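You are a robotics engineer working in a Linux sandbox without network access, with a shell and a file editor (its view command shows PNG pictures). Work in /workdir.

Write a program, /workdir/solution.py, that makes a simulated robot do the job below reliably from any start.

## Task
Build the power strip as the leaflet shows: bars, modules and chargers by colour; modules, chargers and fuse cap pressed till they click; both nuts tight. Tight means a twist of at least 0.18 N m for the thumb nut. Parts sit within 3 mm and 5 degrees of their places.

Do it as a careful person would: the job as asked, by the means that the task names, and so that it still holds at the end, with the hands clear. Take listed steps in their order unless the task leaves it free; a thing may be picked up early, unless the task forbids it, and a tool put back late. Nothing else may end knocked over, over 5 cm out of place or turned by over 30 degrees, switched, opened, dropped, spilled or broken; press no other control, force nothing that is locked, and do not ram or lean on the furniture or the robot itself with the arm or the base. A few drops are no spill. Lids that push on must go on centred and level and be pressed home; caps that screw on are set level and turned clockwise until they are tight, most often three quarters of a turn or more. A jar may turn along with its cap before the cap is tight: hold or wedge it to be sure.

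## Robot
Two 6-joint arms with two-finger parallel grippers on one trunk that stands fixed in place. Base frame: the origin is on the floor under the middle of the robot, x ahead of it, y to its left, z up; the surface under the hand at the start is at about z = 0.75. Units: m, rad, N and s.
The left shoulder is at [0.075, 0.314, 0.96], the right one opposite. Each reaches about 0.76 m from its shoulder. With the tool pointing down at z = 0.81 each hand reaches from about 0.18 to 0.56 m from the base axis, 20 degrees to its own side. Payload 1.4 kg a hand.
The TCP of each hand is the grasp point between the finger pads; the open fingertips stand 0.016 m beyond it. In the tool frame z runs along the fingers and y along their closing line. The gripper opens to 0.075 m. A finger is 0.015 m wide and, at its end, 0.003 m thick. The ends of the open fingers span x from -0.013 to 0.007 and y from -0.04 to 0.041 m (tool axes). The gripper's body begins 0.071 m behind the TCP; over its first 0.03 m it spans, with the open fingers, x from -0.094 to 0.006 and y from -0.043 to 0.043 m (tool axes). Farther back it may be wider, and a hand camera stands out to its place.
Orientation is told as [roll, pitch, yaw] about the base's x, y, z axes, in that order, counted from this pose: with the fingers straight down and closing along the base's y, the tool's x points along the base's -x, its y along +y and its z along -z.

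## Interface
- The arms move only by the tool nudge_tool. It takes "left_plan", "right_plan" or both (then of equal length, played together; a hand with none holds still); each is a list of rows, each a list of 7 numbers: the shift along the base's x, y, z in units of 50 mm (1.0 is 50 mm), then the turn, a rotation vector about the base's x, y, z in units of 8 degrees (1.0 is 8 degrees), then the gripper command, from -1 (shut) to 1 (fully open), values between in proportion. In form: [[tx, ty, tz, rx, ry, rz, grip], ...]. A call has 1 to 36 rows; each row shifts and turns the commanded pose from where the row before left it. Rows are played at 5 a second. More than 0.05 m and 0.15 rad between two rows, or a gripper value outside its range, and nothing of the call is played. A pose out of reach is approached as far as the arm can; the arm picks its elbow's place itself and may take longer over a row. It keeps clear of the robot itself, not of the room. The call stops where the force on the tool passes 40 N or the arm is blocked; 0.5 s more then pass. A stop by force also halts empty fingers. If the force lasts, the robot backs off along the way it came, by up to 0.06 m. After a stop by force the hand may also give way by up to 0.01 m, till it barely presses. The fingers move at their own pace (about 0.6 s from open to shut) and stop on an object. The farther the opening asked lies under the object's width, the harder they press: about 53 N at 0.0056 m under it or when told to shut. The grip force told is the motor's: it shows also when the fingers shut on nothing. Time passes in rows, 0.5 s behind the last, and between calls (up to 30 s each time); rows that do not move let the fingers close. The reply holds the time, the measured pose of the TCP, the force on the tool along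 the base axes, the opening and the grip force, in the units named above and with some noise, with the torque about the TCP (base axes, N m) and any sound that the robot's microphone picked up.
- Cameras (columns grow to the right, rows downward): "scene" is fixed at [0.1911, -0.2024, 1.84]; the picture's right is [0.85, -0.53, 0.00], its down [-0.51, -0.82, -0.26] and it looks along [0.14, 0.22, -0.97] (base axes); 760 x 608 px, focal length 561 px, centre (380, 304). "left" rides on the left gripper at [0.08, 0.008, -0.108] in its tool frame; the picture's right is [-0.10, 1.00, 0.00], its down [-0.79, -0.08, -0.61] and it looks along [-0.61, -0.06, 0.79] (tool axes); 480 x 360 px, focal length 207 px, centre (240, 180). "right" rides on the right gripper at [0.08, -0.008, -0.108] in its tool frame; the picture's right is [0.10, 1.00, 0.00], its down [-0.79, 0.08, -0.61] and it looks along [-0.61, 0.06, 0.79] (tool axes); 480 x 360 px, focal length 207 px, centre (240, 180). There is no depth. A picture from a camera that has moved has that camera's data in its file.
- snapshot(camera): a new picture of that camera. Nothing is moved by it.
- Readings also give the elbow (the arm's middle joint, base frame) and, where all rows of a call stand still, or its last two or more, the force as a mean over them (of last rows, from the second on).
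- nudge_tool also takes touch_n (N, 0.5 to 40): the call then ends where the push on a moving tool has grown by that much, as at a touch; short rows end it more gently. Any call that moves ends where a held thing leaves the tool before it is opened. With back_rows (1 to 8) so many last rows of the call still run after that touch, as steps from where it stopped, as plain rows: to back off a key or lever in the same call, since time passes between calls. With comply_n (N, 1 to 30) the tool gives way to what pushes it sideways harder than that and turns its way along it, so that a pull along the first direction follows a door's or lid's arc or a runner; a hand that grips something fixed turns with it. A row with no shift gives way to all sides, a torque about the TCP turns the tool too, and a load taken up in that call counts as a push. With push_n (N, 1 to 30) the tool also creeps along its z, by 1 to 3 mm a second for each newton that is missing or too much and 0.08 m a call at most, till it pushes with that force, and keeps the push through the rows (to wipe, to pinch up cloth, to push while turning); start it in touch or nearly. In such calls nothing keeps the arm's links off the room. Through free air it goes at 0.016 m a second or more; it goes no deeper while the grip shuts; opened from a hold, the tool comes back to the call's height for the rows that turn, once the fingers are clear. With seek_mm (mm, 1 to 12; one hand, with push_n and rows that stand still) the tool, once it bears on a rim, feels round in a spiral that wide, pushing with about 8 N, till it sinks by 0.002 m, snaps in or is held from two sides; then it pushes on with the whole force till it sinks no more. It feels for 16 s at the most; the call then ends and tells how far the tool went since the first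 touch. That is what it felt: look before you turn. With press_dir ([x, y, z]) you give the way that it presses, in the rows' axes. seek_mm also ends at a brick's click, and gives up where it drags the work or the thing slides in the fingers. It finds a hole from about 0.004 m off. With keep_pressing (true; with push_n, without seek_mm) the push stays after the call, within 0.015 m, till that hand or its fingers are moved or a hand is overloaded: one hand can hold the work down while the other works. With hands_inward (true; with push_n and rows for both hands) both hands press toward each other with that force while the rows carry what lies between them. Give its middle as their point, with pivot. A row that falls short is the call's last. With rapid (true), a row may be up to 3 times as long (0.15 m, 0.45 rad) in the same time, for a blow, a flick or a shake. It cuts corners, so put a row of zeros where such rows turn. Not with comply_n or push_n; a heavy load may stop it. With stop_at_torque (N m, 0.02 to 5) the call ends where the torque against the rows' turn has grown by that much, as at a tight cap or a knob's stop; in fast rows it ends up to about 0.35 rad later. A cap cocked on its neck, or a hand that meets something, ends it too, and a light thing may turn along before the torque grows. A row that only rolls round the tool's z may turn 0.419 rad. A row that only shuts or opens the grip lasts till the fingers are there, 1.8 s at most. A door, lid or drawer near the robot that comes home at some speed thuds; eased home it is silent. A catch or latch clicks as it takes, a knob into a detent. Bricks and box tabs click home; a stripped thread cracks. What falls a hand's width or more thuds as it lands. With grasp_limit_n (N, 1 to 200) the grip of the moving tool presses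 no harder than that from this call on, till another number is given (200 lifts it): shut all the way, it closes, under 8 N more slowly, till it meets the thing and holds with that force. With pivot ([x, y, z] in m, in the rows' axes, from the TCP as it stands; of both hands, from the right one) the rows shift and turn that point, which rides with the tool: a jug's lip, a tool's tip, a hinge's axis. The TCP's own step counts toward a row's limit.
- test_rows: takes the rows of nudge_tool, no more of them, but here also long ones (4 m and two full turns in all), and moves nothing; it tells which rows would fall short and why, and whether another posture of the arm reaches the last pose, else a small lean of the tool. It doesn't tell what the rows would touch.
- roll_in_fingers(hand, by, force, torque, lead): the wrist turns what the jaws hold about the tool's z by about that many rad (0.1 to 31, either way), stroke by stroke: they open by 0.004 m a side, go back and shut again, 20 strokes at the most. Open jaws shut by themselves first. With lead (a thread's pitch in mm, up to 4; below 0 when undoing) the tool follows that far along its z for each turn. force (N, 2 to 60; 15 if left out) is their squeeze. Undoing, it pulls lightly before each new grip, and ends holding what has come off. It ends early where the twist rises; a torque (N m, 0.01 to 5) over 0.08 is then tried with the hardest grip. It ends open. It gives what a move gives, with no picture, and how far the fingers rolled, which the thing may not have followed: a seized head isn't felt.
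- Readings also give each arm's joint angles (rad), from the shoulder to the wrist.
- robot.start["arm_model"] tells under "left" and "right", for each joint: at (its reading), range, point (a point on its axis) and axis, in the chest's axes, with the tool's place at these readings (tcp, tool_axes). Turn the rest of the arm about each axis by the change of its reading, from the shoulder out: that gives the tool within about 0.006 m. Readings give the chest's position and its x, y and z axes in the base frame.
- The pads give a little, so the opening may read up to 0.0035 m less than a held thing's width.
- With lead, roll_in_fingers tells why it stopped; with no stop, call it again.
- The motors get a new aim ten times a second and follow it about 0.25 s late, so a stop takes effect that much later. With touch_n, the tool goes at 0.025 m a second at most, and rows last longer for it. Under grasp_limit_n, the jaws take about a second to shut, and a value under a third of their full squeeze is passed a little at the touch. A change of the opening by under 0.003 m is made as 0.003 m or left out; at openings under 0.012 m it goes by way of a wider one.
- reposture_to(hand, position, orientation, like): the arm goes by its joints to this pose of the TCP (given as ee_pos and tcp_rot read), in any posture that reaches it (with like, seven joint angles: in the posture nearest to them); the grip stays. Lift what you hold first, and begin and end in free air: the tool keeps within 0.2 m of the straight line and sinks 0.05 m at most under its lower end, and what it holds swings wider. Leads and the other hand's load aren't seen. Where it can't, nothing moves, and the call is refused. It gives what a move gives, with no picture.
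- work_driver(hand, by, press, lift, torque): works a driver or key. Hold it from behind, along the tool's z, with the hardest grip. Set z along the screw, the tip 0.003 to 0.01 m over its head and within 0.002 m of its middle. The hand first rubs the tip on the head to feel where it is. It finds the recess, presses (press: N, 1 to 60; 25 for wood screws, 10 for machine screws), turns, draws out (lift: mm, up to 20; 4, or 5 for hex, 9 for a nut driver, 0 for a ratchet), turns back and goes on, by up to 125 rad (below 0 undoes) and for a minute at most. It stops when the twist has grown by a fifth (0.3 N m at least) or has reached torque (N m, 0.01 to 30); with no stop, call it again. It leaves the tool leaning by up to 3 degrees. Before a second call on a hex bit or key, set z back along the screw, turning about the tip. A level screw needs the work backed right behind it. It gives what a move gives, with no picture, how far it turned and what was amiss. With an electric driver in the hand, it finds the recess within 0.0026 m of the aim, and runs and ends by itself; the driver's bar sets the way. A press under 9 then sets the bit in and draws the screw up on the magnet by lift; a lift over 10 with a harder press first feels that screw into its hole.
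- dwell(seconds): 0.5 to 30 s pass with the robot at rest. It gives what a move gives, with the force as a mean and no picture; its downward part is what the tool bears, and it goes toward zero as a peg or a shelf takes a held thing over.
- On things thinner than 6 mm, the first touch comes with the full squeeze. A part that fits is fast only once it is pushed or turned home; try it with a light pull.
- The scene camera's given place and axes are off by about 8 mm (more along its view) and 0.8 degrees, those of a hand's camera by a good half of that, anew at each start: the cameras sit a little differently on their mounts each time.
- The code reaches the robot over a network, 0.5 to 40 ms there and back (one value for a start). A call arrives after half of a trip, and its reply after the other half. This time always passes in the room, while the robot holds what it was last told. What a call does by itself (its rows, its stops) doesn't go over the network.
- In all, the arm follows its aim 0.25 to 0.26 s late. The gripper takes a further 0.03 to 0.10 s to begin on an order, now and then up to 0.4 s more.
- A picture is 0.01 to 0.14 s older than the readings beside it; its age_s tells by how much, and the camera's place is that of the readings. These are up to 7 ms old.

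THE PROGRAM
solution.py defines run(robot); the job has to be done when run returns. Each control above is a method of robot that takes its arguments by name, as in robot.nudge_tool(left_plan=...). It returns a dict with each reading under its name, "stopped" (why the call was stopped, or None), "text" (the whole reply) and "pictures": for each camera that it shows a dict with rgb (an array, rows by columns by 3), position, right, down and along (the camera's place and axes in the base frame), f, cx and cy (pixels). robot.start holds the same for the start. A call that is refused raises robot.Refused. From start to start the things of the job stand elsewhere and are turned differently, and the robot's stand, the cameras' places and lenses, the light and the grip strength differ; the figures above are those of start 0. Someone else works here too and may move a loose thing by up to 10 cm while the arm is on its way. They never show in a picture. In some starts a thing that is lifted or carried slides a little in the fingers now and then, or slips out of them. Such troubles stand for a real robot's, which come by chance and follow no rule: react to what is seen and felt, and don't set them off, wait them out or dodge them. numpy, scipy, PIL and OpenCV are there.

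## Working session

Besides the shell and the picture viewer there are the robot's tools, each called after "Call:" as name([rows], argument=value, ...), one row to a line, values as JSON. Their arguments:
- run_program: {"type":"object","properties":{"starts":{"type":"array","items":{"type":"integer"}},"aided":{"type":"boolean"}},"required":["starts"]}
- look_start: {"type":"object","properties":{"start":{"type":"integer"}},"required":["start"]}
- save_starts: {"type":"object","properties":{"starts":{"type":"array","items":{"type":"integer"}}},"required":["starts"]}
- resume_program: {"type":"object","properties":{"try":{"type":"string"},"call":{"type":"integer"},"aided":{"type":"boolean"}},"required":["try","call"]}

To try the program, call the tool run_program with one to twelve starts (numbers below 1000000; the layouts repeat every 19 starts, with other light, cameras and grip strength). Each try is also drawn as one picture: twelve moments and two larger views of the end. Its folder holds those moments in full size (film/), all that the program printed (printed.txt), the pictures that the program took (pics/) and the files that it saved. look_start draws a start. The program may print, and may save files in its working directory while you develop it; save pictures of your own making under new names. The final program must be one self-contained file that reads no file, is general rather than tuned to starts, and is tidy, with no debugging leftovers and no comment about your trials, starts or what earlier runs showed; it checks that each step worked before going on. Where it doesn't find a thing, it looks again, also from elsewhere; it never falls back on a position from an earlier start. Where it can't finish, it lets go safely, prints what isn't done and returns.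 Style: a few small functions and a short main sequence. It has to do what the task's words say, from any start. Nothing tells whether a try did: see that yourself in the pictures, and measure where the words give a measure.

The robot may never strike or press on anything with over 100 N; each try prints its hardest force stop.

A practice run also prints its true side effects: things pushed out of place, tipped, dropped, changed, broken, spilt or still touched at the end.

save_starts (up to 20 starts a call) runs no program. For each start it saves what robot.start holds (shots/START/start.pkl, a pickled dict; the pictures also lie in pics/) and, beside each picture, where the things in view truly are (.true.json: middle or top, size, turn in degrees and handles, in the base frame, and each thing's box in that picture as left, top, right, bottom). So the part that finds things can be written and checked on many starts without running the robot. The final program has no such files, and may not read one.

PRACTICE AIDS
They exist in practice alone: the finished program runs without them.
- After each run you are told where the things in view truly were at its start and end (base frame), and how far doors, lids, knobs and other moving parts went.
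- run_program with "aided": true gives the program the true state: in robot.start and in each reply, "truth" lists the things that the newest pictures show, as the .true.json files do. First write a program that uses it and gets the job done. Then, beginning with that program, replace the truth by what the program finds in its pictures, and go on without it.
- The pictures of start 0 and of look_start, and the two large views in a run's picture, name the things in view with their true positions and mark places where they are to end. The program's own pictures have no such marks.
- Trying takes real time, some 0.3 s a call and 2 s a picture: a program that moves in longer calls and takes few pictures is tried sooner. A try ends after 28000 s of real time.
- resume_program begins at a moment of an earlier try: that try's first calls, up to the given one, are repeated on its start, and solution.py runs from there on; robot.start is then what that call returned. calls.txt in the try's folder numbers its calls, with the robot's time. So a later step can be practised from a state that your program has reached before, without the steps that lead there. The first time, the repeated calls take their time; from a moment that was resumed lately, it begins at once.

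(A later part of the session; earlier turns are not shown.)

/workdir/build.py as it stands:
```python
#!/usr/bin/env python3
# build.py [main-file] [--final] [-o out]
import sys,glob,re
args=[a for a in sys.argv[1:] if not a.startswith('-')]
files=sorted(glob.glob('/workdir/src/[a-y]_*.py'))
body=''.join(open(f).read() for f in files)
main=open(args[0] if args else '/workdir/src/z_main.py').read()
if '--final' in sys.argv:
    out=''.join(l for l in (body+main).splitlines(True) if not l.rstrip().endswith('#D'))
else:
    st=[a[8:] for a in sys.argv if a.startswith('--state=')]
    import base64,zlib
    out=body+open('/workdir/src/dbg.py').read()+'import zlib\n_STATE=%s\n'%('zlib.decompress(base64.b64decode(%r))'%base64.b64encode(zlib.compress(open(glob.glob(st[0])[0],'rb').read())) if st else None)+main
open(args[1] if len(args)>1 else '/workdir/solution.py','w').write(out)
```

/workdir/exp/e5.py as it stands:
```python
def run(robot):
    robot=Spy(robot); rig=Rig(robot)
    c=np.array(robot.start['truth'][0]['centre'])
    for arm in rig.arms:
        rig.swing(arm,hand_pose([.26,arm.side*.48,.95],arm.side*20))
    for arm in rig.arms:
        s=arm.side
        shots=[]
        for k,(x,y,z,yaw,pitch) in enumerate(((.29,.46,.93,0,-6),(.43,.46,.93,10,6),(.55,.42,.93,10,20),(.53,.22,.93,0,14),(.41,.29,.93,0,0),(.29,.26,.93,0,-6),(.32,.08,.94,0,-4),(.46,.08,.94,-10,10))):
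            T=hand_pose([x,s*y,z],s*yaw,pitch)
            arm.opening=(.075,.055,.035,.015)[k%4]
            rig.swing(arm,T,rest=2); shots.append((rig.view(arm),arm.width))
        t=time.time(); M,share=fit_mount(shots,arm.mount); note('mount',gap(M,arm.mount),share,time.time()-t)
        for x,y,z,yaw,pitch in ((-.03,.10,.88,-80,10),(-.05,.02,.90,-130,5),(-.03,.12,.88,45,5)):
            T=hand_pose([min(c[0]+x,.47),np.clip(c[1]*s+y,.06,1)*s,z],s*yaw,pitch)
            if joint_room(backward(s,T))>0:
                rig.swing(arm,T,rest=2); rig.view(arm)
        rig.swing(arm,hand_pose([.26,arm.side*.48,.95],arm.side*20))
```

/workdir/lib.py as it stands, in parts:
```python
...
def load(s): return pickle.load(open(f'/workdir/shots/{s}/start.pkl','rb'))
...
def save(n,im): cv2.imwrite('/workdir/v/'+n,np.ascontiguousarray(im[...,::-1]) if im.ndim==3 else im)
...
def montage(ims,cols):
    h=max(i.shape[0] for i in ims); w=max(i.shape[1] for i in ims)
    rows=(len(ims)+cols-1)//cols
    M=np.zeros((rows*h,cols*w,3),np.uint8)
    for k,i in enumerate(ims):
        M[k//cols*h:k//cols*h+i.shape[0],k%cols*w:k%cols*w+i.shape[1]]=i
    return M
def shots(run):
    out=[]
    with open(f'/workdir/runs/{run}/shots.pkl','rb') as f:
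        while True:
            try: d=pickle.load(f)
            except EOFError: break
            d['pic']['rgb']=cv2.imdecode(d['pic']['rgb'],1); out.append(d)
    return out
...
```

Call:
run_program(starts=[200,201,202,203,204,205,206,207,208,209])

```text
start 200: the program ran to its end; ended at 1799 s after 1246 calls; force stops 0; side effects: none; picture: runs/045_start200/film.png
truly, at the start (base frame, m): strip chassis middle [0.488, 0.121, 0.784], turned -87.0 degrees; brown bus bar middle [0.596, 0.312, 0.761], turned -87.0 degrees; green bus bar middle [0.678, 0.267, 0.759], turned -99.0 degrees; blue bus bar middle [0.563, 0.31, 0.761], turned -87.0 degrees; module deck middle [0.622, -0.085, 0.766], turned -90.0 degrees; face plate middle [0.372, 0.109, 0.764], turned -86.0 degrees; end block middle [0.389, -0.133, 0.76], turned -92.0 degrees; end block middle [0.39, -0.351, 0.76], turned -104.0 degrees; cartridge fuse middle [0.498, 0.457, 0.769], turned -87.0 degrees; fuse module middle [0.435, 0.49, 0.766], turned -44.0 degrees; lamp module middle [0.412, 0.399, 0.765], turned -67.0 degrees; white socket module middle [0.337, 0.458, 0.764], turned -25.0 degrees; red socket module middle [0.51, 0.398, 0.764], turned 1.0 degrees; blue socket module middle [0.341, 0.384, 0.764], turned -90.0 degrees; usb module middle [0.331, 0.593, 0.764], turned -124.0 degrees; thumb nut middle [0.463, -0.107, 0.758], turned -19.0 degrees
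truly, at the end (base frame, m): strip chassis middle [0.487, 0.121, 0.784], turned -87.0 degrees; module deck middle [0.487, 0.122, 0.782], turned -87.0 degrees; face plate middle [0.487, 0.121, 0.805], turned -87.0 degrees; end block middle [0.479, 0.294, 0.793], turned -87.0 degrees; end block middle [0.495, -0.05, 0.793], turned -87.0 degrees; fuse module middle [0.481, 0.247, 0.799], turned -87.0 degrees; lamp module middle [0.483, 0.197, 0.799], turned -87.0 degrees; white socket module middle [0.486, 0.147, 0.797], turned -87.0 degrees; red socket module middle [0.488, 0.097, 0.797], turned -87.0 degrees; blue socket module middle [0.491, 0.047, 0.797], turned 93.0 degrees; usb module middle [0.493, -0.003, 0.797], turned 92.0 degrees; thumb nut middle [0.479, 0.293, 0.815], turned 132.0 degrees; thumb nut middle [0.496, -0.051, 0.815], turned -66.0 degrees; fuse cap middle [0.481, 0.247, 0.823], turned -152.0 degrees; white test charger middle [0.486, 0.146, 0.825], turned -86.0 degrees; red test charger middle [0.488, 0.098, 0.825], turned 93.0 degrees
black module: it is not where it was
left 0 []

start 201: the program ran to its end; ended at 1751 s after 1289 calls; force stops 0; side effects: none; picture: runs/045_start201/film.png
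truly, at the start (base frame, m): strip chassis middle [0.488, -0.029, 0.784], turned -87.0 degrees; brown bus bar middle [0.68, 0.112, 0.759], turned -88.0 degrees; green bus bar middle [0.629, 0.165, 0.761], turned -80.0 degrees; blue bus bar middle [0.563, 0.16, 0.761], turned -87.0 degrees; module deck middle [0.616, -0.274, 0.766], turned -84.0 degrees; face plate middle [0.347, -0.028, 0.764], turned -84.0 degrees; end block middle [0.368, -0.294, 0.76], turned -134.0 degrees; end block middle [0.424, -0.548, 0.76], turned -125.0 degrees; fuse module middle [0.436, 0.329, 0.766], turned -80.0 degrees; lamp module middle [0.403, 0.233, 0.765], turned -87.0 degrees; white socket module middle [0.337, 0.323, 0.764], turned -88.0 degrees; red socket module middle [0.487, 0.21, 0.764], turned -87.0 degrees; blue socket module middle [0.34, 0.212, 0.764], turned -82.0 degrees; usb module middle [0.503, 0.438, 0.764], turned -11.0 degrees; thumb nut middle [0.526, -0.317, 0.758], turned -160.0 degrees; thumb nut middle [0.718, -0.28, 0.758], turned -144.0 degrees
truly, at the end (base frame, m): strip chassis middle [0.488, -0.029, 0.784], turned -87.0 degrees; brown bus bar middle [0.469, -0.031, 0.767], turned -87.0 degrees; module deck middle [0.487, -0.03, 0.782], turned -87.0 degrees; face plate middle [0.488, -0.03, 0.805], turned -87.0 degrees; end block middle [0.479, 0.142, 0.793], turned -87.0 degrees; end block middle [0.496, -0.2, 0.793], turned -87.0 degrees; fuse module middle [0.481, 0.095, 0.799], turned -87.0 degrees; lamp module middle [0.484, 0.045, 0.799], turned -87.0 degrees; white socket module middle [0.486, -0.005, 0.797], turned -87.0 degrees; red socket module middle [0.489, -0.055, 0.797], turned -87.0 degrees; blue socket module middle [0.491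, -0.104, 0.797], turned -87.0 degrees; usb module middle [0.493, -0.154, 0.797], turned -87.0 degrees; thumb nut middle [0.497, -0.201, 0.815], turned -168.0 degrees; thumb nut middle [0.479, 0.143, 0.815], turned -125.0 degrees; fuse cap middle [0.481, 0.095, 0.823], turned 175.0 degrees; white test charger middle [0.486, -0.005, 0.825], turned -87.0 degrees
left 0 []

start 202: the program ran to its end; ended at 1832 s after 1360 calls; force stops 0; side effects: none; picture: runs/045_start202/film.png
truly, at the start (base frame, m): strip chassis middle [0.382, -0.025, 0.784], turned -86.0 degrees; brown bus bar middle [0.496, 0.162, 0.761], turned -87.0 degrees; green bus bar middle [0.55, 0.168, 0.759], turned -88.0 degrees; blue bus bar middle [0.463, 0.16, 0.761], turned -87.0 degrees; module deck middle [0.531, -0.27, 0.766], turned -79.0 degrees; face plate middle [0.256, -0.039, 0.764], turned -82.0 degrees; end block middle [0.295, -0.273, 0.76], turned 69.0 degrees; end block middle [0.411, -0.512, 0.76], turned 125.0 degrees; cartridge fuse middle [0.398, 0.307, 0.769], turned -87.0 degrees; fuse module middle [0.345, 0.313, 0.766], turned -94.0 degrees; lamp module middle [0.323, 0.231, 0.765], turned -92.0 degrees; white socket module middle [0.23, 0.32, 0.764], turned -83.0 degrees; red socket module middle [0.403, 0.227, 0.764], turned -88.0 degrees; blue socket module middle [0.25, 0.221, 0.764], turned 6.0 degrees; usb module middle [0.285, 0.41, 0.764], turned 9.0 degrees; thumb nut middle [0.299, -0.335, 0.758], turned -26.0 degrees
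truly, at the end (base frame, m): strip chassis middle [0.382, -0.025, 0.784], turned -86.0 degrees; module deck middle [0.382, -0.025, 0.782], turned -86.0 degrees; face plate middle [0.383, -0.025, 0.805], turned -86.0 degrees; end block middle [0.372, 0.147, 0.793], turned 94.0 degrees; end block middle [0.392, -0.196, 0.793], turned -87.0 degrees; fuse module middle [0.374, 0.1, 0.799], turned -86.0 degrees; lamp module middle [0.377, 0.05, 0.799], turned -86.0 degrees; white socket module middle [0.381, 0.0, 0.797], turned -86.0 degrees; red socket module middle [0.384, -0.05, 0.797], turned -87.0 degrees; blue socket module middle [0.387, -0.099, 0.797], turned -87.0 degrees; usb module middle [0.391, -0.149, 0.797], turned -87.0 degrees; thumb nut middle [0.371, 0.147, 0.815], turned 98.0 degrees; thumb nut middle [0.393, -0.197, 0.815], turned 12.0 degrees; fuse cap middle [0.374, 0.1, 0.823], turned -22.0 degrees; white test charger middle [0.381, 0.0, 0.825], turned -86.0 degrees; red test charger middle [0.384, -0.05, 0.825], turned -86.0 degrees
green bar: the hand cannot get there
left 0 []

start 203: the program ran to its end; ended at 1789 s after 1254 calls; force stops 0; side effects: none; picture: runs/045_start203/film.png
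truly, at the start (base frame, m): strip chassis middle [0.388, -0.029, 0.784], turned -87.0 degrees; brown bus bar middle [0.496, 0.162, 0.761], turned -87.0 degrees; green bus bar middle [0.585, 0.119, 0.759], turned -95.0 degrees; blue bus bar middle [0.463, 0.16, 0.761], turned -87.0 degrees; module deck middle [0.512, -0.228, 0.766], turned -89.0 degrees; face plate middle [0.28, -0.027, 0.764], turned -88.0 degrees; end block middle [0.274, -0.348, 0.76], turned 143.0 degrees; end block middle [0.329, -0.432, 0.76], turned -175.0 degrees; cartridge fuse middle [0.398, 0.307, 0.769], turned -87.0 degrees; fuse module middle [0.317, 0.34, 0.766], turned -91.0 degrees; lamp module middle [0.324, 0.236, 0.765], turned -77.0 degrees; white socket module middle [0.223, 0.295, 0.764], turned -21.0 degrees; red socket module middle [0.402, 0.222, 0.764], turned -94.0 degrees; blue socket module middle [0.25, 0.225, 0.764], turned -78.0 degrees; usb module middle [0.253, 0.395, 0.764], turned -174.0 degrees; thumb nut middle [0.427, -0.391, 0.758], turned -132.0 degrees
truly, at the end (base frame, m): strip chassis middle [0.388, -0.029, 0.784], turned -87.0 degrees; brown bus bar middle [0.369, -0.031, 0.767], turned -87.0 degrees; module deck middle [0.387, -0.029, 0.782], turned -87.0 degrees; face plate middle [0.388, -0.029, 0.805], turned -87.0 degrees; end block middle [0.379, 0.142, 0.793], turned 95.0 degrees; end block middle [0.396, -0.2, 0.793], turned -87.0 degrees; fuse module middle [0.381, 0.096, 0.799], turned -87.0 degrees; lamp module middle [0.383, 0.046, 0.799], turned -87.0 degrees; white socket module middle [0.386, -0.004, 0.797], turned -87.0 degrees; red socket module middle [0.389, -0.054, 0.797], turned -87.0 degrees; blue socket module middle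 [0.391, -0.104, 0.797], turned -87.0 degrees; usb module middle [0.394, -0.154, 0.797], turned 93.0 degrees; thumb nut middle [0.379, 0.143, 0.815], turned -74.0 degrees; thumb nut middle [0.397, -0.201, 0.815], turned -82.0 degrees; fuse cap middle [0.381, 0.096, 0.823], turned 168.0 degrees; white test charger middle [0.386, -0.004, 0.825], turned -86.0 degrees
left 0 []

start 204: the program ran to its end; ended at 1971 s after 1340 calls; force stops 0; side effects: none; picture: runs/045_start204/film.png
truly, at the start (base frame, m): strip chassis middle [0.438, -0.079, 0.784], turned -87.0 degrees; brown bus bar middle [0.546, 0.112, 0.761], turned -87.0 degrees; green bus bar middle [0.6, 0.087, 0.76], turned -95.0 degrees; blue bus bar middle [0.513, 0.11, 0.761], turned -87.0 degrees; module deck middle [0.582, -0.284, 0.766], turned -89.0 degrees; face plate middle [0.309, -0.13, 0.764], turned -86.0 degrees; end block middle [0.333, -0.42, 0.76], turned -42.0 degrees; end block middle [0.325, -0.551, 0.76], turned 32.0 degrees; fuse module middle [0.306, 0.227, 0.766], turned -67.0 degrees; lamp module middle [0.385, 0.21, 0.765], turned -106.0 degrees; white socket module middle [0.292, 0.324, 0.764], turned 56.0 degrees; red socket module middle [0.452, 0.178, 0.764], turned 2.0 degrees; blue socket module middle [0.299, 0.116, 0.764], turned -112.0 degrees; usb module middle [0.42, 0.343, 0.764], turned -43.0 degrees; thumb nut middle [0.516, -0.558, 0.758], turned -10.0 degrees; thumb nut middle [0.426, -0.548, 0.758], turned -3.0 degrees
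truly, at the end (base frame, m): strip chassis middle [0.438, -0.079, 0.784], turned -87.0 degrees; brown bus bar middle [0.419, -0.081, 0.767], turned -87.0 degrees; module deck middle [0.438, -0.079, 0.782], turned -87.0 degrees; face plate middle [0.438, -0.079, 0.805], turned -87.0 degrees; end block middle [0.429, 0.092, 0.793], turned 93.0 degrees; end block middle [0.446, -0.251, 0.793], turned 92.0 degrees; fuse module middle [0.432, 0.046, 0.799], turned -87.0 degrees; lamp module middle [0.434, -0.004, 0.799], turned 93.0 degrees; white socket module middle [0.437, -0.054, 0.797], turned -87.0 degrees; red socket module middle [0.44, -0.104, 0.797], turned -87.0 degrees; blue socket module middle [0.442, -0.154, 0.797], turned -87.0 degrees; usb module middle [0.445, -0.204, 0.797], turned -87.0 degrees; thumb nut middle [0.447, -0.251, 0.815], turned 101.0 degrees; thumb nut middle [0.429, 0.093, 0.815], turned 44.0 degrees; fuse cap middle [0.432, 0.046, 0.823], turned -107.0 degrees; white test charger middle [0.437, -0.054, 0.825], turned -87.0 degrees
deck: the arm was stopped
deck: it was not found
deck: it is not where it was
end block: the arm was stopped
left 0 []

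start 205: the program ran to its end; ended at 1790 s after 1293 calls; force stops 0; side effects: none; picture: runs/045_start205/film.png
truly, at the start (base frame, m): strip chassis middle [0.382, 0.035, 0.784], turned -85.0 degrees; brown bus bar middle [0.496, 0.212, 0.761], turned -87.0 degrees; green bus bar middle [0.54, 0.209, 0.761], turned -94.0 degrees; blue bus bar middle [0.463, 0.21, 0.761], turned -87.0 degrees; module deck middle [0.522, -0.147, 0.766], turned -93.0 degrees; face plate middle [0.273, 0.015, 0.764], turned -87.0 degrees; end block middle [0.29, -0.279, 0.76], turned 171.0 degrees; end block middle [0.287, -0.4, 0.76], turned -129.0 degrees; cartridge fuse middle [0.398, 0.357, 0.769], turned -87.0 degrees; fuse module middle [0.332, 0.348, 0.766], turned -84.0 degrees; lamp module middle [0.343, 0.279, 0.765], turned -82.0 degrees; white socket module middle [0.237, 0.353, 0.764], turned 129.0 degrees; red socket module middle [0.407, 0.298, 0.764], turned -95.0 degrees; blue socket module middle [0.249, 0.25, 0.764], turned -110.0 degrees; usb module middle [0.425, 0.44, 0.764], turned -12.0 degrees; thumb nut middle [0.407, -0.448, 0.758], turned -169.0 degrees
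truly, at the end (base frame, m): strip chassis middle [0.382, 0.035, 0.784], turned -85.0 degrees; brown bus bar middle [0.364, 0.032, 0.767], turned -85.0 degrees; module deck middle [0.382, 0.035, 0.782], turned -85.0 degrees; face plate middle [0.383, 0.035, 0.805], turned -85.0 degrees; end block middle [0.368, 0.206, 0.793], turned -86.0 degrees; end block middle [0.395, -0.136, 0.793], turned 94.0 degrees; fuse module middle [0.372, 0.16, 0.799], turned -85.0 degrees; lamp module middle [0.376, 0.11, 0.799], turned -85.0 degrees; white socket module middle [0.38, 0.06, 0.797], turned -85.0 degrees; red socket module middle [0.384, 0.011, 0.797], turned 95.0 degrees; blue socket module middle [0.388, -0.039, 0.797], turned 95.0 degrees; usb module middle [0.393, -0.089, 0.797], turned -86.0 degrees; thumb nut middle [0.396, -0.137, 0.815], turned -155.0 degrees; thumb nut middle [0.368, 0.206, 0.815], turned 18.0 degrees; fuse cap middle [0.372, 0.16, 0.823], turned -96.0 degrees; white test charger middle [0.38, 0.06, 0.825], turned 95.0 degrees
end block: the arm was stopped
left 0 []

start 206: the program ran to its end; ended at 1702 s after 1194 calls; force stops 0; side effects: none; picture: runs/045_start206/film.png
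truly, at the start (base frame, m): strip chassis middle [0.48, 0.046, 0.784], turned -87.0 degrees; brown bus bar middle [0.596, 0.262, 0.761], turned -87.0 degrees; green bus bar middle [0.629, 0.264, 0.761], turned -87.0 degrees; blue bus bar middle [0.563, 0.26, 0.761], turned -87.0 degrees; module deck middle [0.617, -0.132, 0.766], turned -87.0 degrees; face plate middle [0.373, 0.065, 0.764], turned -87.0 degrees; end block middle [0.367, -0.322, 0.76], turned 156.0 degrees; end block middle [0.367, -0.172, 0.76], turned -96.0 degrees; cartridge fuse middle [0.498, 0.407, 0.769], turned -87.0 degrees; fuse module middle [0.401, 0.388, 0.766], turned -90.0 degrees; lamp module middle [0.43, 0.3, 0.765], turned -89.0 degrees; white socket module middle [0.323, 0.412, 0.764], turned 2.0 degrees; red socket module middle [0.498, 0.316, 0.764], turned -75.0 degrees; blue socket module middle [0.317, 0.34, 0.764], turned -87.0 degrees; usb module middle [0.406, 0.49, 0.764], turned -85.0 degrees; thumb nut middle [0.619, -0.378, 0.758], turned -70.0 degrees
truly, at the end (base frame, m): strip chassis middle [0.479, 0.046, 0.784], turned -88.0 degrees; module deck middle [0.479, 0.045, 0.782], turned -88.0 degrees; face plate middle [0.478, 0.045, 0.805], turned -87.0 degrees; end block middle [0.486, -0.126, 0.793], turned -87.0 degrees; end block middle [0.471, 0.217, 0.793], turned -88.0 degrees; fuse module middle [0.474, 0.17, 0.799], turned -88.0 degrees; lamp module middle [0.476, 0.12, 0.799], turned -87.0 degrees; white socket module middle [0.478, 0.07, 0.797], turned -87.0 degrees; red socket module middle [0.48, 0.02, 0.797], turned -87.0 degrees; blue socket module middle [0.482, -0.03, 0.797], turned 92.0 degrees; usb module middle [0.484, -0.08, 0.797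], turned 93.0 degrees; thumb nut middle [0.487, -0.126, 0.815], turned -71.0 degrees; thumb nut middle [0.472, 0.217, 0.815], turned 174.0 degrees; fuse cap middle [0.474, 0.17, 0.823], turned 166.0 degrees; white test charger middle [0.478, 0.069, 0.825], turned -87.0 degrees; red test charger middle [0.48, 0.02, 0.825], turned -87.0 degrees
left 0 []

start 207: the program ran to its end; ended at 1774 s after 1202 calls; force stops 0; side effects: none; picture: runs/045_start207/film.png
truly, at the start (base frame, m): strip chassis middle [0.388, -0.079, 0.784], turned -87.0 degrees; brown bus bar middle [0.496, 0.112, 0.761], turned -87.0 degrees; green bus bar middle [0.559, 0.079, 0.759], turned -94.0 degrees; blue bus bar middle [0.463, 0.11, 0.761], turned -87.0 degrees; module deck middle [0.516, -0.287, 0.766], turned -87.0 degrees; face plate middle [0.249, -0.086, 0.764], turned -84.0 degrees; end block middle [0.28, -0.406, 0.76], turned 104.0 degrees; end block middle [0.276, -0.544, 0.76], turned -1.0 degrees; cartridge fuse middle [0.398, 0.257, 0.769], turned -87.0 degrees; fuse module middle [0.44, 0.312, 0.766], turned 102.0 degrees; lamp module middle [0.328, 0.181, 0.765], turned -77.0 degrees; white socket module middle [0.224, 0.311, 0.764], turned 91.0 degrees; red socket module middle [0.395, 0.176, 0.764], turned -84.0 degrees; blue socket module middle [0.254, 0.187, 0.764], turned -97.0 degrees; usb module middle [0.25, 0.382, 0.764], turned 140.0 degrees; thumb nut middle [0.719, -0.216, 0.758], turned 177.0 degrees
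truly, at the end (base frame, m): strip chassis middle [0.388, -0.079, 0.784], turned -87.0 degrees; brown bus bar middle [0.369, -0.081, 0.767], turned -87.0 degrees; module deck middle [0.388, -0.079, 0.782], turned -87.0 degrees; face plate middle [0.388, -0.079, 0.805], turned -87.0 degrees; end block middle [0.38, 0.093, 0.793], turned -87.0 degrees; end block middle [0.397, -0.25, 0.793], turned 93.0 degrees; fuse module middle [0.381, 0.046, 0.799], turned 93.0 degrees; lamp module middle [0.384, -0.004, 0.799], turned -87.0 degrees; white socket module middle [0.386, -0.054, 0.797], turned 93.0 degrees; red socket module middle [0.389, -0.104, 0.797], turned -87.0 degrees; blue socket module middle [0.392, -0.154, 0.797], turned -87.0 degrees; usb module middle [0.394, -0.204, 0.797], turned -87.0 degrees; thumb nut middle [0.379, 0.093, 0.815], turned 174.0 degrees; thumb nut middle [0.396, -0.25, 0.815], turned 126.0 degrees; fuse cap middle [0.381, 0.046, 0.823], turned -175.0 degrees; white test charger middle [0.387, -0.054, 0.825], turned -86.0 degrees
white module: the arm was stopped
left 0 []

start 208: the program ran to its end; ended at 1849 s after 1265 calls; force stops 0; side effects: none; picture: runs/045_start208/film.png
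truly, at the start (base frame, m): strip chassis middle [0.538, -0.029, 0.784], turned -87.0 degrees; brown bus bar middle [0.646, 0.162, 0.761], turned -87.0 degrees; green bus bar middle [0.711, 0.187, 0.759], turned -82.0 degrees; blue bus bar middle [0.613, 0.16, 0.761], turned -87.0 degrees; module deck middle [0.665, -0.227, 0.766], turned -93.0 degrees; face plate middle [0.414, -0.07, 0.764], turned -86.0 degrees; end block middle [0.399, -0.334, 0.76], turned -16.0 degrees; end block middle [0.407, -0.458, 0.76], turned 21.0 degrees; fuse module middle [0.51, 0.358, 0.766], turned -109.0 degrees; lamp module middle [0.401, 0.243, 0.765], turned -86.0 degrees; white socket module middle [0.372, 0.32, 0.764], turned 121.0 degrees; red socket module middle [0.537, 0.217, 0.764], turned -2.0 degrees; blue socket module middle [0.377, 0.168, 0.764], turned -150.0 degrees; usb module middle [0.518, 0.463, 0.764], turned -156.0 degrees; thumb nut middle [0.574, -0.327, 0.758], turned -77.0 degrees; thumb nut middle [0.49, -0.253, 0.758], turned -94.0 degrees
truly, at the end (base frame, m): strip chassis middle [0.537, -0.028, 0.784], turned -87.0 degrees; brown bus bar middle [0.519, -0.03, 0.767], turned -87.0 degrees; module deck middle [0.537, -0.028, 0.782], turned -87.0 degrees; face plate middle [0.537, -0.028, 0.805], turned -87.0 degrees; end block middle [0.529, 0.144, 0.793], turned -87.0 degrees; end block middle [0.545, -0.201, 0.793], turned -87.0 degrees; fuse module middle [0.531, 0.096, 0.799], turned -87.0 degrees; lamp module middle [0.534, 0.046, 0.799], turned -87.0 degrees; white socket module middle [0.536, -0.003, 0.797], turned 93.0 degrees; red socket module middle [0.539, -0.053, 0.797], turned 92.0 degrees; blue socket module middle [0.541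, -0.103, 0.797], turned -87.0 degrees; usb module middle [0.543, -0.153, 0.797], turned -87.0 degrees; thumb nut middle [0.546, -0.2, 0.815], turned -80.0 degrees; thumb nut middle [0.529, 0.143, 0.815], turned -61.0 degrees; fuse cap middle [0.531, 0.096, 0.823], turned 25.0 degrees; white test charger middle [0.536, -0.004, 0.825], turned -86.0 degrees
red module: the arm was stopped
left 0 []

start 209: the program ran to its end; ended at 1756 s after 1230 calls; force stops 0; side effects: none; picture: runs/045_start209/film.png
truly, at the start (base frame, m): strip chassis middle [0.388, 0.122, 0.784], turned -87.0 degrees; brown bus bar middle [0.576, 0.296, 0.759], turned -89.0 degrees; green bus bar middle [0.529, 0.314, 0.761], turned -87.0 degrees; blue bus bar middle [0.463, 0.31, 0.761], turned -87.0 degrees; module deck middle [0.517, -0.082, 0.766], turned -87.0 degrees; face plate middle [0.284, 0.111, 0.764], turned -86.0 degrees; end block middle [0.284, -0.13, 0.76], turned -94.0 degrees; end block middle [0.309, -0.353, 0.76], turned -137.0 degrees; cartridge fuse middle [0.398, 0.457, 0.769], turned -87.0 degrees; fuse module middle [0.312, 0.491, 0.766], turned -101.0 degrees; lamp module middle [0.322, 0.386, 0.765], turned -96.0 degrees; white socket module middle [0.217, 0.502, 0.764], turned 0.0 degrees; red socket module middle [0.403, 0.379, 0.764], turned -71.0 degrees; blue socket module middle [0.247, 0.415, 0.764], turned 38.0 degrees; usb module middle [0.317, 0.575, 0.764], turned 4.0 degrees; thumb nut middle [0.26, -0.281, 0.758], turned 48.0 degrees
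truly, at the end (base frame, m): strip chassis middle [0.388, 0.122, 0.784], turned -87.0 degrees; module deck middle [0.388, 0.121, 0.782], turned -87.0 degrees; face plate middle [0.388, 0.121, 0.805], turned -87.0 degrees; end block middle [0.379, 0.294, 0.793], turned -87.0 degrees; end block middle [0.396, -0.049, 0.793], turned -87.0 degrees; fuse module middle [0.382, 0.246, 0.799], turned -87.0 degrees; lamp module middle [0.384, 0.196, 0.799], turned 93.0 degrees; white socket module middle [0.387, 0.146, 0.797], turned -87.0 degrees; red socket module middle [0.389, 0.096, 0.797], turned -87.0 degrees; blue socket module middle [0.392, 0.046, 0.797], turned -87.0 degrees; usb module middle [0.394, -0.004, 0.797], turned -87.0 degrees; thumb nut middle [0.396, -0.05, 0.815], turned 27.0 degrees; thumb nut middle [0.379, 0.294, 0.815], turned -3.0 degrees; fuse cap middle [0.382, 0.246, 0.823], turned -153.0 degrees; white test charger middle [0.387, 0.146, 0.825], turned -87.0 degrees; red test charger middle [0.389, 0.096, 0.825], turned -86.0 degrees
left 0 []
```

```bash
cd /workdir; ./sm 045 | sed -E 's/the commanded pose is now the //g'; ls runs/045_start200 | grep -v state_; ls runs/045_start200/film; cat lib.py | head -40
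```

```text
== 200 L10 #1246: broBA greBA bluBA DE blaMO <<black module: it is not where it was>>:s22 greMO:s14 whiMO:s22 redMO:s22 bluMO:s22 greMO:s22 endBL endBL facPL thuNU:23/-0.13 thuNU:h1:23/0.03 FU fusCA:h2:s22 whiCH:h1:s22 redCH:h1:s29:[-4.1 -0.2 -0.4 0.2 0.9 0.8] bluCH:s22
== 201 L11 #1289: broBA greBA bluBA:h1 DE blaMO:s22 greMO:s22 whiMO:s22 redMO:s22 bluMO:s22 greMO:s22 endBL:h1 endBL facPL thuNU:h1:23/-0.03 thuNU:24/-0.03 FU:h1 fusCA:s22 whiCH:s22 redCH:h5:s22 bluCH:s22
== 202 L12 #1360: broBA greBA <<green bar: the hand cannot get there>>:h1 bluBA DE blaMO:s22 greMO:s22 whiMO:s22 redMO:s14 bluMO:s22 greMO:s22 endBL endBL facPL thuNU:h2:23/-0.11 thuNU:24/0.06 FU fusCA:h1:s22 whiCH:s22:[ 3. 0.3 -1.4 1.1 -0. 0. ] redCH:h10:s22 bluCH:s22
== 203 L13 #1254: broBA greBA bluBA DE blaMO:s22 greMO:s22 whiMO:h3:s14 redMO:s22 bluMO:s22 greMO:s22 endBL endBL facPL thuNU:24/-0.02 thuNU:23/0.08 FU fusCA:h1:s14 whiCH:s22 redCH:h1:s22 bluCH:s22
== 204 L14 #1340: broBA:h4 greBA bluBA DE {#257 16 (right hand): the held thing left the tool; the commanded pose is now th} <<deck: the arm was stopped>> <<deck: it was not found>> <<deck: it is not where it was>> blaMO:s22 greMO:s22 whiMO:s22 redMO:s22 bluMO:s22 greMO:s22 endBL {#613 5 (right hand): the held thing left the tool; the commanded pose is now the} <<end block: the arm was stopped>> endBL facPL thuNU:23/-0.03 thuNU:24/0.01 FU:h1 fusCA:h4:s14 whiCH:s22 redCH:s22 bluCH:s22
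== 205 L15 #1293: broBA greBA bluBA:h2:[-2.8 -0.3 -0.2 0.6 -0.4 -0.1] DE blaMO:s22 greMO:s22 whiMO:h2:s22 redMO:s14 bluMO:s22 greMO:s22 endBL endBL {#653 7 (right hand): the held thing left the tool; the commanded pose is now the} <<end block: the arm was stopped>> facPL thuNU:23/-0.06 thuNU:23/-0.05 FU fusCA:h2:s14 whiCH:s22 redCH:s22 bluCH:s22
== 206 L16 #1194: broBA greBA bluBA DE blaMO:s22 greMO:s22 whiMO:s22 redMO:s22 bluMO:s22 greMO:s22 endBL endBL facPL thuNU:h1:24/0.05 thuNU:23/-0.01 FU fusCA:h1:s14 whiCH:s22 redCH:s22 bluCH:s22
== 207 L17 #1202: broBA greBA bluBA DE blaMO:s22 greMO:s22 whiMO {#337 7 (left hand): the held thing left the tool; } <<white module: the arm was stopped>>:s22 redMO:s22 bluMO:s22 greMO:s22 endBL endBL facPL thuNU:23/-0.04 thuNU:24/-0.08 FU fusCA:s22 whiCH:s22 redCH:s22 bluCH:s22
== 208 L18 #1265: broBA greBA:[ 0.4 -0.1 0.5 0.5 -4.4 0.2] bluBA DE blaMO:h1:s14 greMO:s22 whiMO:s22 redMO {#369 7 (left hand): the held thing left the tool; } <<red module: the arm was stopped>>:s22 bluMO:s22 greMO:s14 endBL endBL facPL thuNU:24/0.04 thuNU:23/-0.02 FU fusCA:h2:s14 whiCH:s22 redCH:h1:s22 bluCH:s22
== 209 L0 #1230: broBA greBA bluBA DE blaMO:s22 greMO:s22 whiMO:s22 redMO:s22 bluMO:s22 greMO:s22 endBL endBL facPL:h3 thuNU:23/-0.03 thuNU:24/-0.03 FU fusCA:s14 whiCH:s22 redCH:s22 bluCH:h1:s22
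calls.txt
film
film.png
log.txt
pics
printed.txt
shots.pkl
solution.py
00_0s.png
01_44s.png
02_138s.png
03_192s.png
04_279s.png
05_437s.png
06_609s.png
07_932s.png
08_1099s.png
09_1286s.png
10_1585s.png
11_1799s.png
import pickle, json, numpy as np, cv2
def load(s): return pickle.load(open(f'/workdir/shots/{s}/start.pkl','rb'))
def truth(s):
    T={}
    for c in ('scene','left','right'):
        for t in json.load(open(f'/workdir/shots/{s}/pics/000_{c}.true.json'))['things']:
            T[(t['name'],tuple(t['centre']))]=t
    return list(T.values())
def proj(p,P):
    d=np.asarray(P,float)-p['position']
    z=d@p['along']
    return np.stack([p['cx']+p['f']*(d@p['right'])/z,p['cy']+p['f']*(d@p['down'])/z],-1)
def ortho(p,x0,x1,y0,y1,z,res):
    xs=np.arange(x1,x0,-res); ys=np.arange(y1,y0,-res)
    Y,X=np.meshgrid(ys,xs)
    uv=proj(p,np.stack([X,Y,np.full_like(X,z)],-1)).astype(np.float32)
    return cv2.remap(p['rgb'],uv[...,0]-.5,uv[...,1]-.5,cv2.INTER_CUBIC)
def save(n,im): cv2.imwrite('/workdir/v/'+n,np.ascontiguousarray(im[...,::-1]) if im.ndim==3 else im)
def readpic(path):
    p=json.load(open(path.replace('.png','.json')))
    p={k:(np.array(v) if isinstance(v,list) else v) for k,v in p.items()}
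    p['rgb']=cv2.imread(path)[...,::-1].copy()
    return p
def montage(ims,cols):
    h=max(i.shape[0] for i in ims); w=max(i.shape[1] for i in ims)
    rows=(len(ims)+cols-1)//cols
    M=np.zeros((rows*h,cols*w,3),np.uint8)
    for k,i in enumerate(ims):
        M[k//cols*h:k//cols*h+i.shape[0],k%cols*w:k%cols*w+i.shape[1]]=i
    return M
def shots(run):
    out=[]
    with open(f'/workdir/runs/{run}/shots.pkl','rb') as f:
        while True:
            try: d=pickle.load(f)
            except EOFError: break
            d['pic']['rgb']=cv2.imdecode(d['pic']['rgb'],1); out.append(d)
    return out
def sol(main='exp/e5.py'):
    import subprocess,sys,importlib
```

```bash
cd /workdir && python3 -c "
import cv2;print(cv2.imread('runs/045_start200/film.png').shape, cv2.imread('runs/045_start200/film/11_1799s.png').shape)"
```

```text
(1000, 1280, 3) (400, 640, 3)
```

View /workdir/runs/045_start204/film.png

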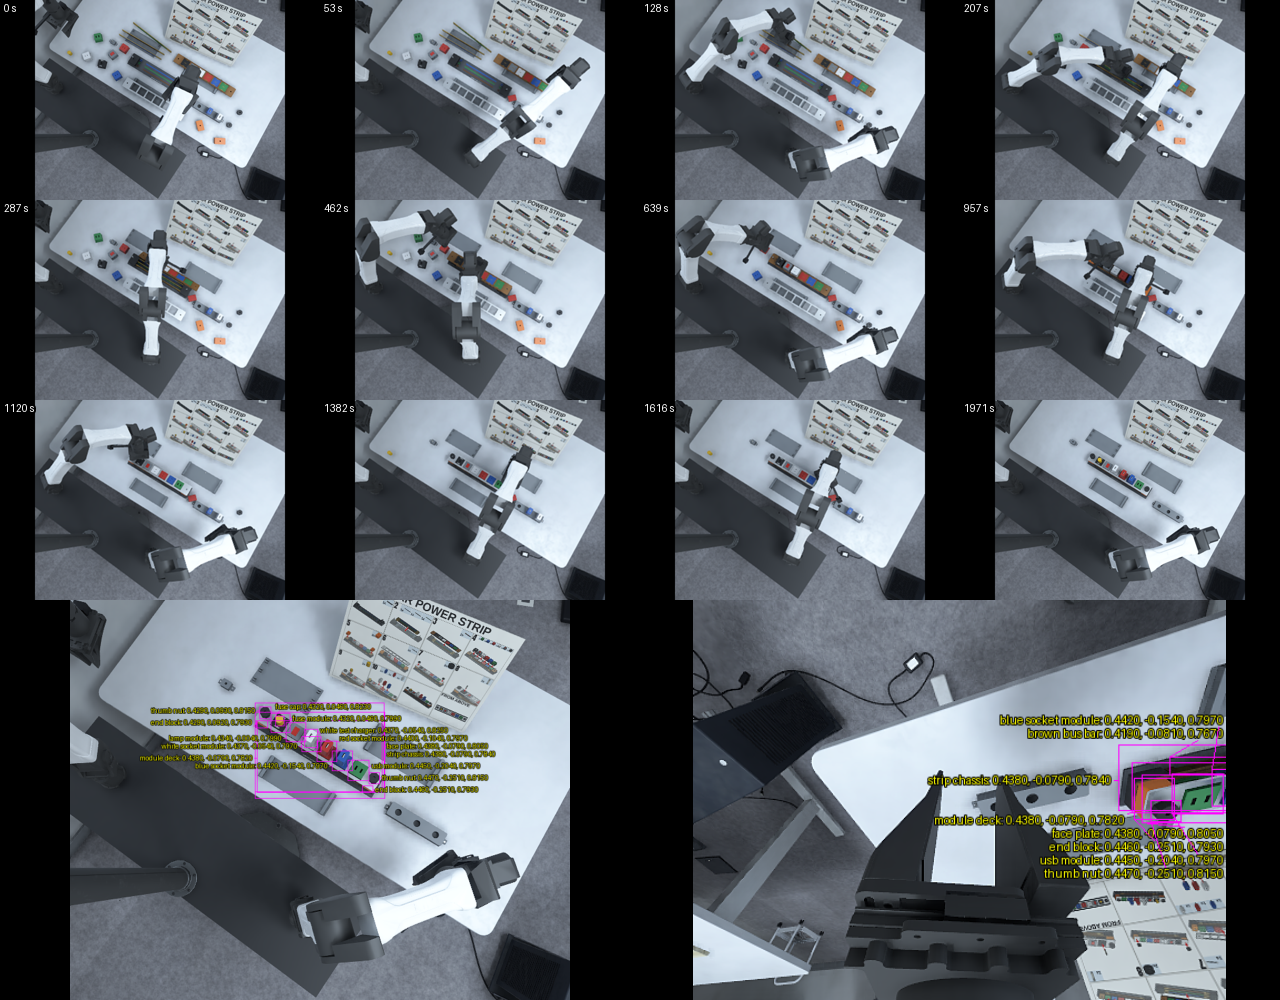

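```bash
cd /workdir && ls runs/045_start200/pics | head -5; ls runs/045_start200/pics | tail -4; ls runs/045_start200/pics | wc -l; head -5 runs/045_start200/calls.txt; tail -3 runs/045_start200/calls.txt; grep -h "PLACED.*bar" runs/045*/log.txt | sed -E 's/ +/ /g'
```

```text
000_left.json
000_left.png
000_right.json
000_right.png
000_scene.json
902_right.json
902_right.png
906_right.json
906_right.png
1032
1 4.2 s nudge_tool
2 9.3 s nudge_tool
3 10.8 s nudge_tool
4 10.8 s snapshot
5 13.5 s nudge_tool
1244 1790.2 s snapshot
1245 1795.2 s nudge_tool
1246 1799.0 s nudge_tool
PLACED brown bar True [ 0.5 -0.5 -0.9 0.3 -0. 0.1]
PLACED green bar True [ 0.7 0.2 0.4 0.6 -0. -0. ]
PLACED blue bar True [-1. -0.2 0.4 1. -0.2 -0.1]
PLACED brown bar True [ 0.2 -0.6 0.3 0.2 -0.1 0. ]
PLACED green bar True [ 0.2 -0.2 0.4 0.6 0. -0.1]
PLACED blue bar True [-0.6 0.1 0.4 1.4 -0.2 -0.2]
PLACED brown bar True [ 1.2 0.2 0.3 -0.5 0.1 0.1]
PLACED green bar True [ 0.9 -0.1 1.3 -0. -0. 0.1]
PLACED blue bar True [ 1.5 -0.1 1.2 0.4 -0.6 -0.1]
PLACED brown bar True [ 0.2 -0.3 0.8 0.4 -0.2 0.1]
PLACED green bar True [ 0.2 -0.1 0.7 0.5 -0.1 0.2]
PLACED blue bar True [ 0.3 0.6 0.5 0.7 -0.4 -0.1]
PLACED brown bar True [-0.9 -0.3 1. -0.8 0. 0.1]
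PLACED green bar True [ 1.1 0. 1.4 -0.3 -0.2 0.1]
PLACED blue bar True [ 1.2 0.2 0.6 0. -0.4 0.1]
PLACED brown bar True [1.4 0.3 0.9 0.3 0. 0. ]
PLACED green bar True [ 2.2 -0.1 1.4 0.1 -0. 0. ]
PLACED blue bar True [-2.8 -0.3 -0.2 0.6 -0.4 -0.1]
PLACED brown bar True [ 0.6 -0.5 -0.1 -0.8 -0.1 0.1]
PLACED green bar True [ 0.6 0. 0.5 0.4 -0.1 0.1]
PLACED blue bar True [ 0.3 0. 0.8 0.2 -0.1 0. ]
PLACED brown bar True [ 0.3 -0.7 1.5 -0.4 -0. 0. ]
PLACED green bar True [ 0.6 -0.5 0.5 -0.3 -0.1 0.1]
PLACED blue bar True [ 1.3 -0.3 0.3 0.2 -0.5 -0. ]
PLACED brown bar True [-1.2 -0.1 0. 0.2 0.1 0.2]
PLACED green bar True [ 0.4 -0.1 0.5 0.5 -4.4 0.2]
PLACED blue bar True [-0.5 -0.2 -0.3 0.5 -0.4 0. ]
PLACED brown bar True [ 0.6 -0.1 0.3 -0.1 -0.1 0.2]
PLACED green bar True [ 0.9 0.1 0.5 -0. -0.1 0.1]
PLACED blue bar True [ 1. -0.2 0.9 0.5 -0.3 -0.1]
```

```bash
cd /workdir && cat > t70.py <<'EOF'
# last close-ups of each run
import sys,glob,pickle,cv2,numpy as np,re
from lib import montage,save
ims=[]
for d in sorted(glob.glob('runs/%s*'%sys.argv[1])):
    S=[]
    with open(d+'/shots.pkl','rb') as f:
        while True:
            try: s=pickle.load(f)
            except EOFError: break
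            S.append((s['call'],s['arm'],s['pic']['rgb']))
    s=[s for s in S if s[1]=='left'][-1]
    im=cv2.imdecode(s[2],1)[0:220,:].copy(); cv2.putText(im,d.split('start')[1],(4,214),0,.6,(255,255,0),2); ims.append(im)
save('a.png',montage(ims,3))
EOF
python3 t70.py 045
```

```text
(no output)
```

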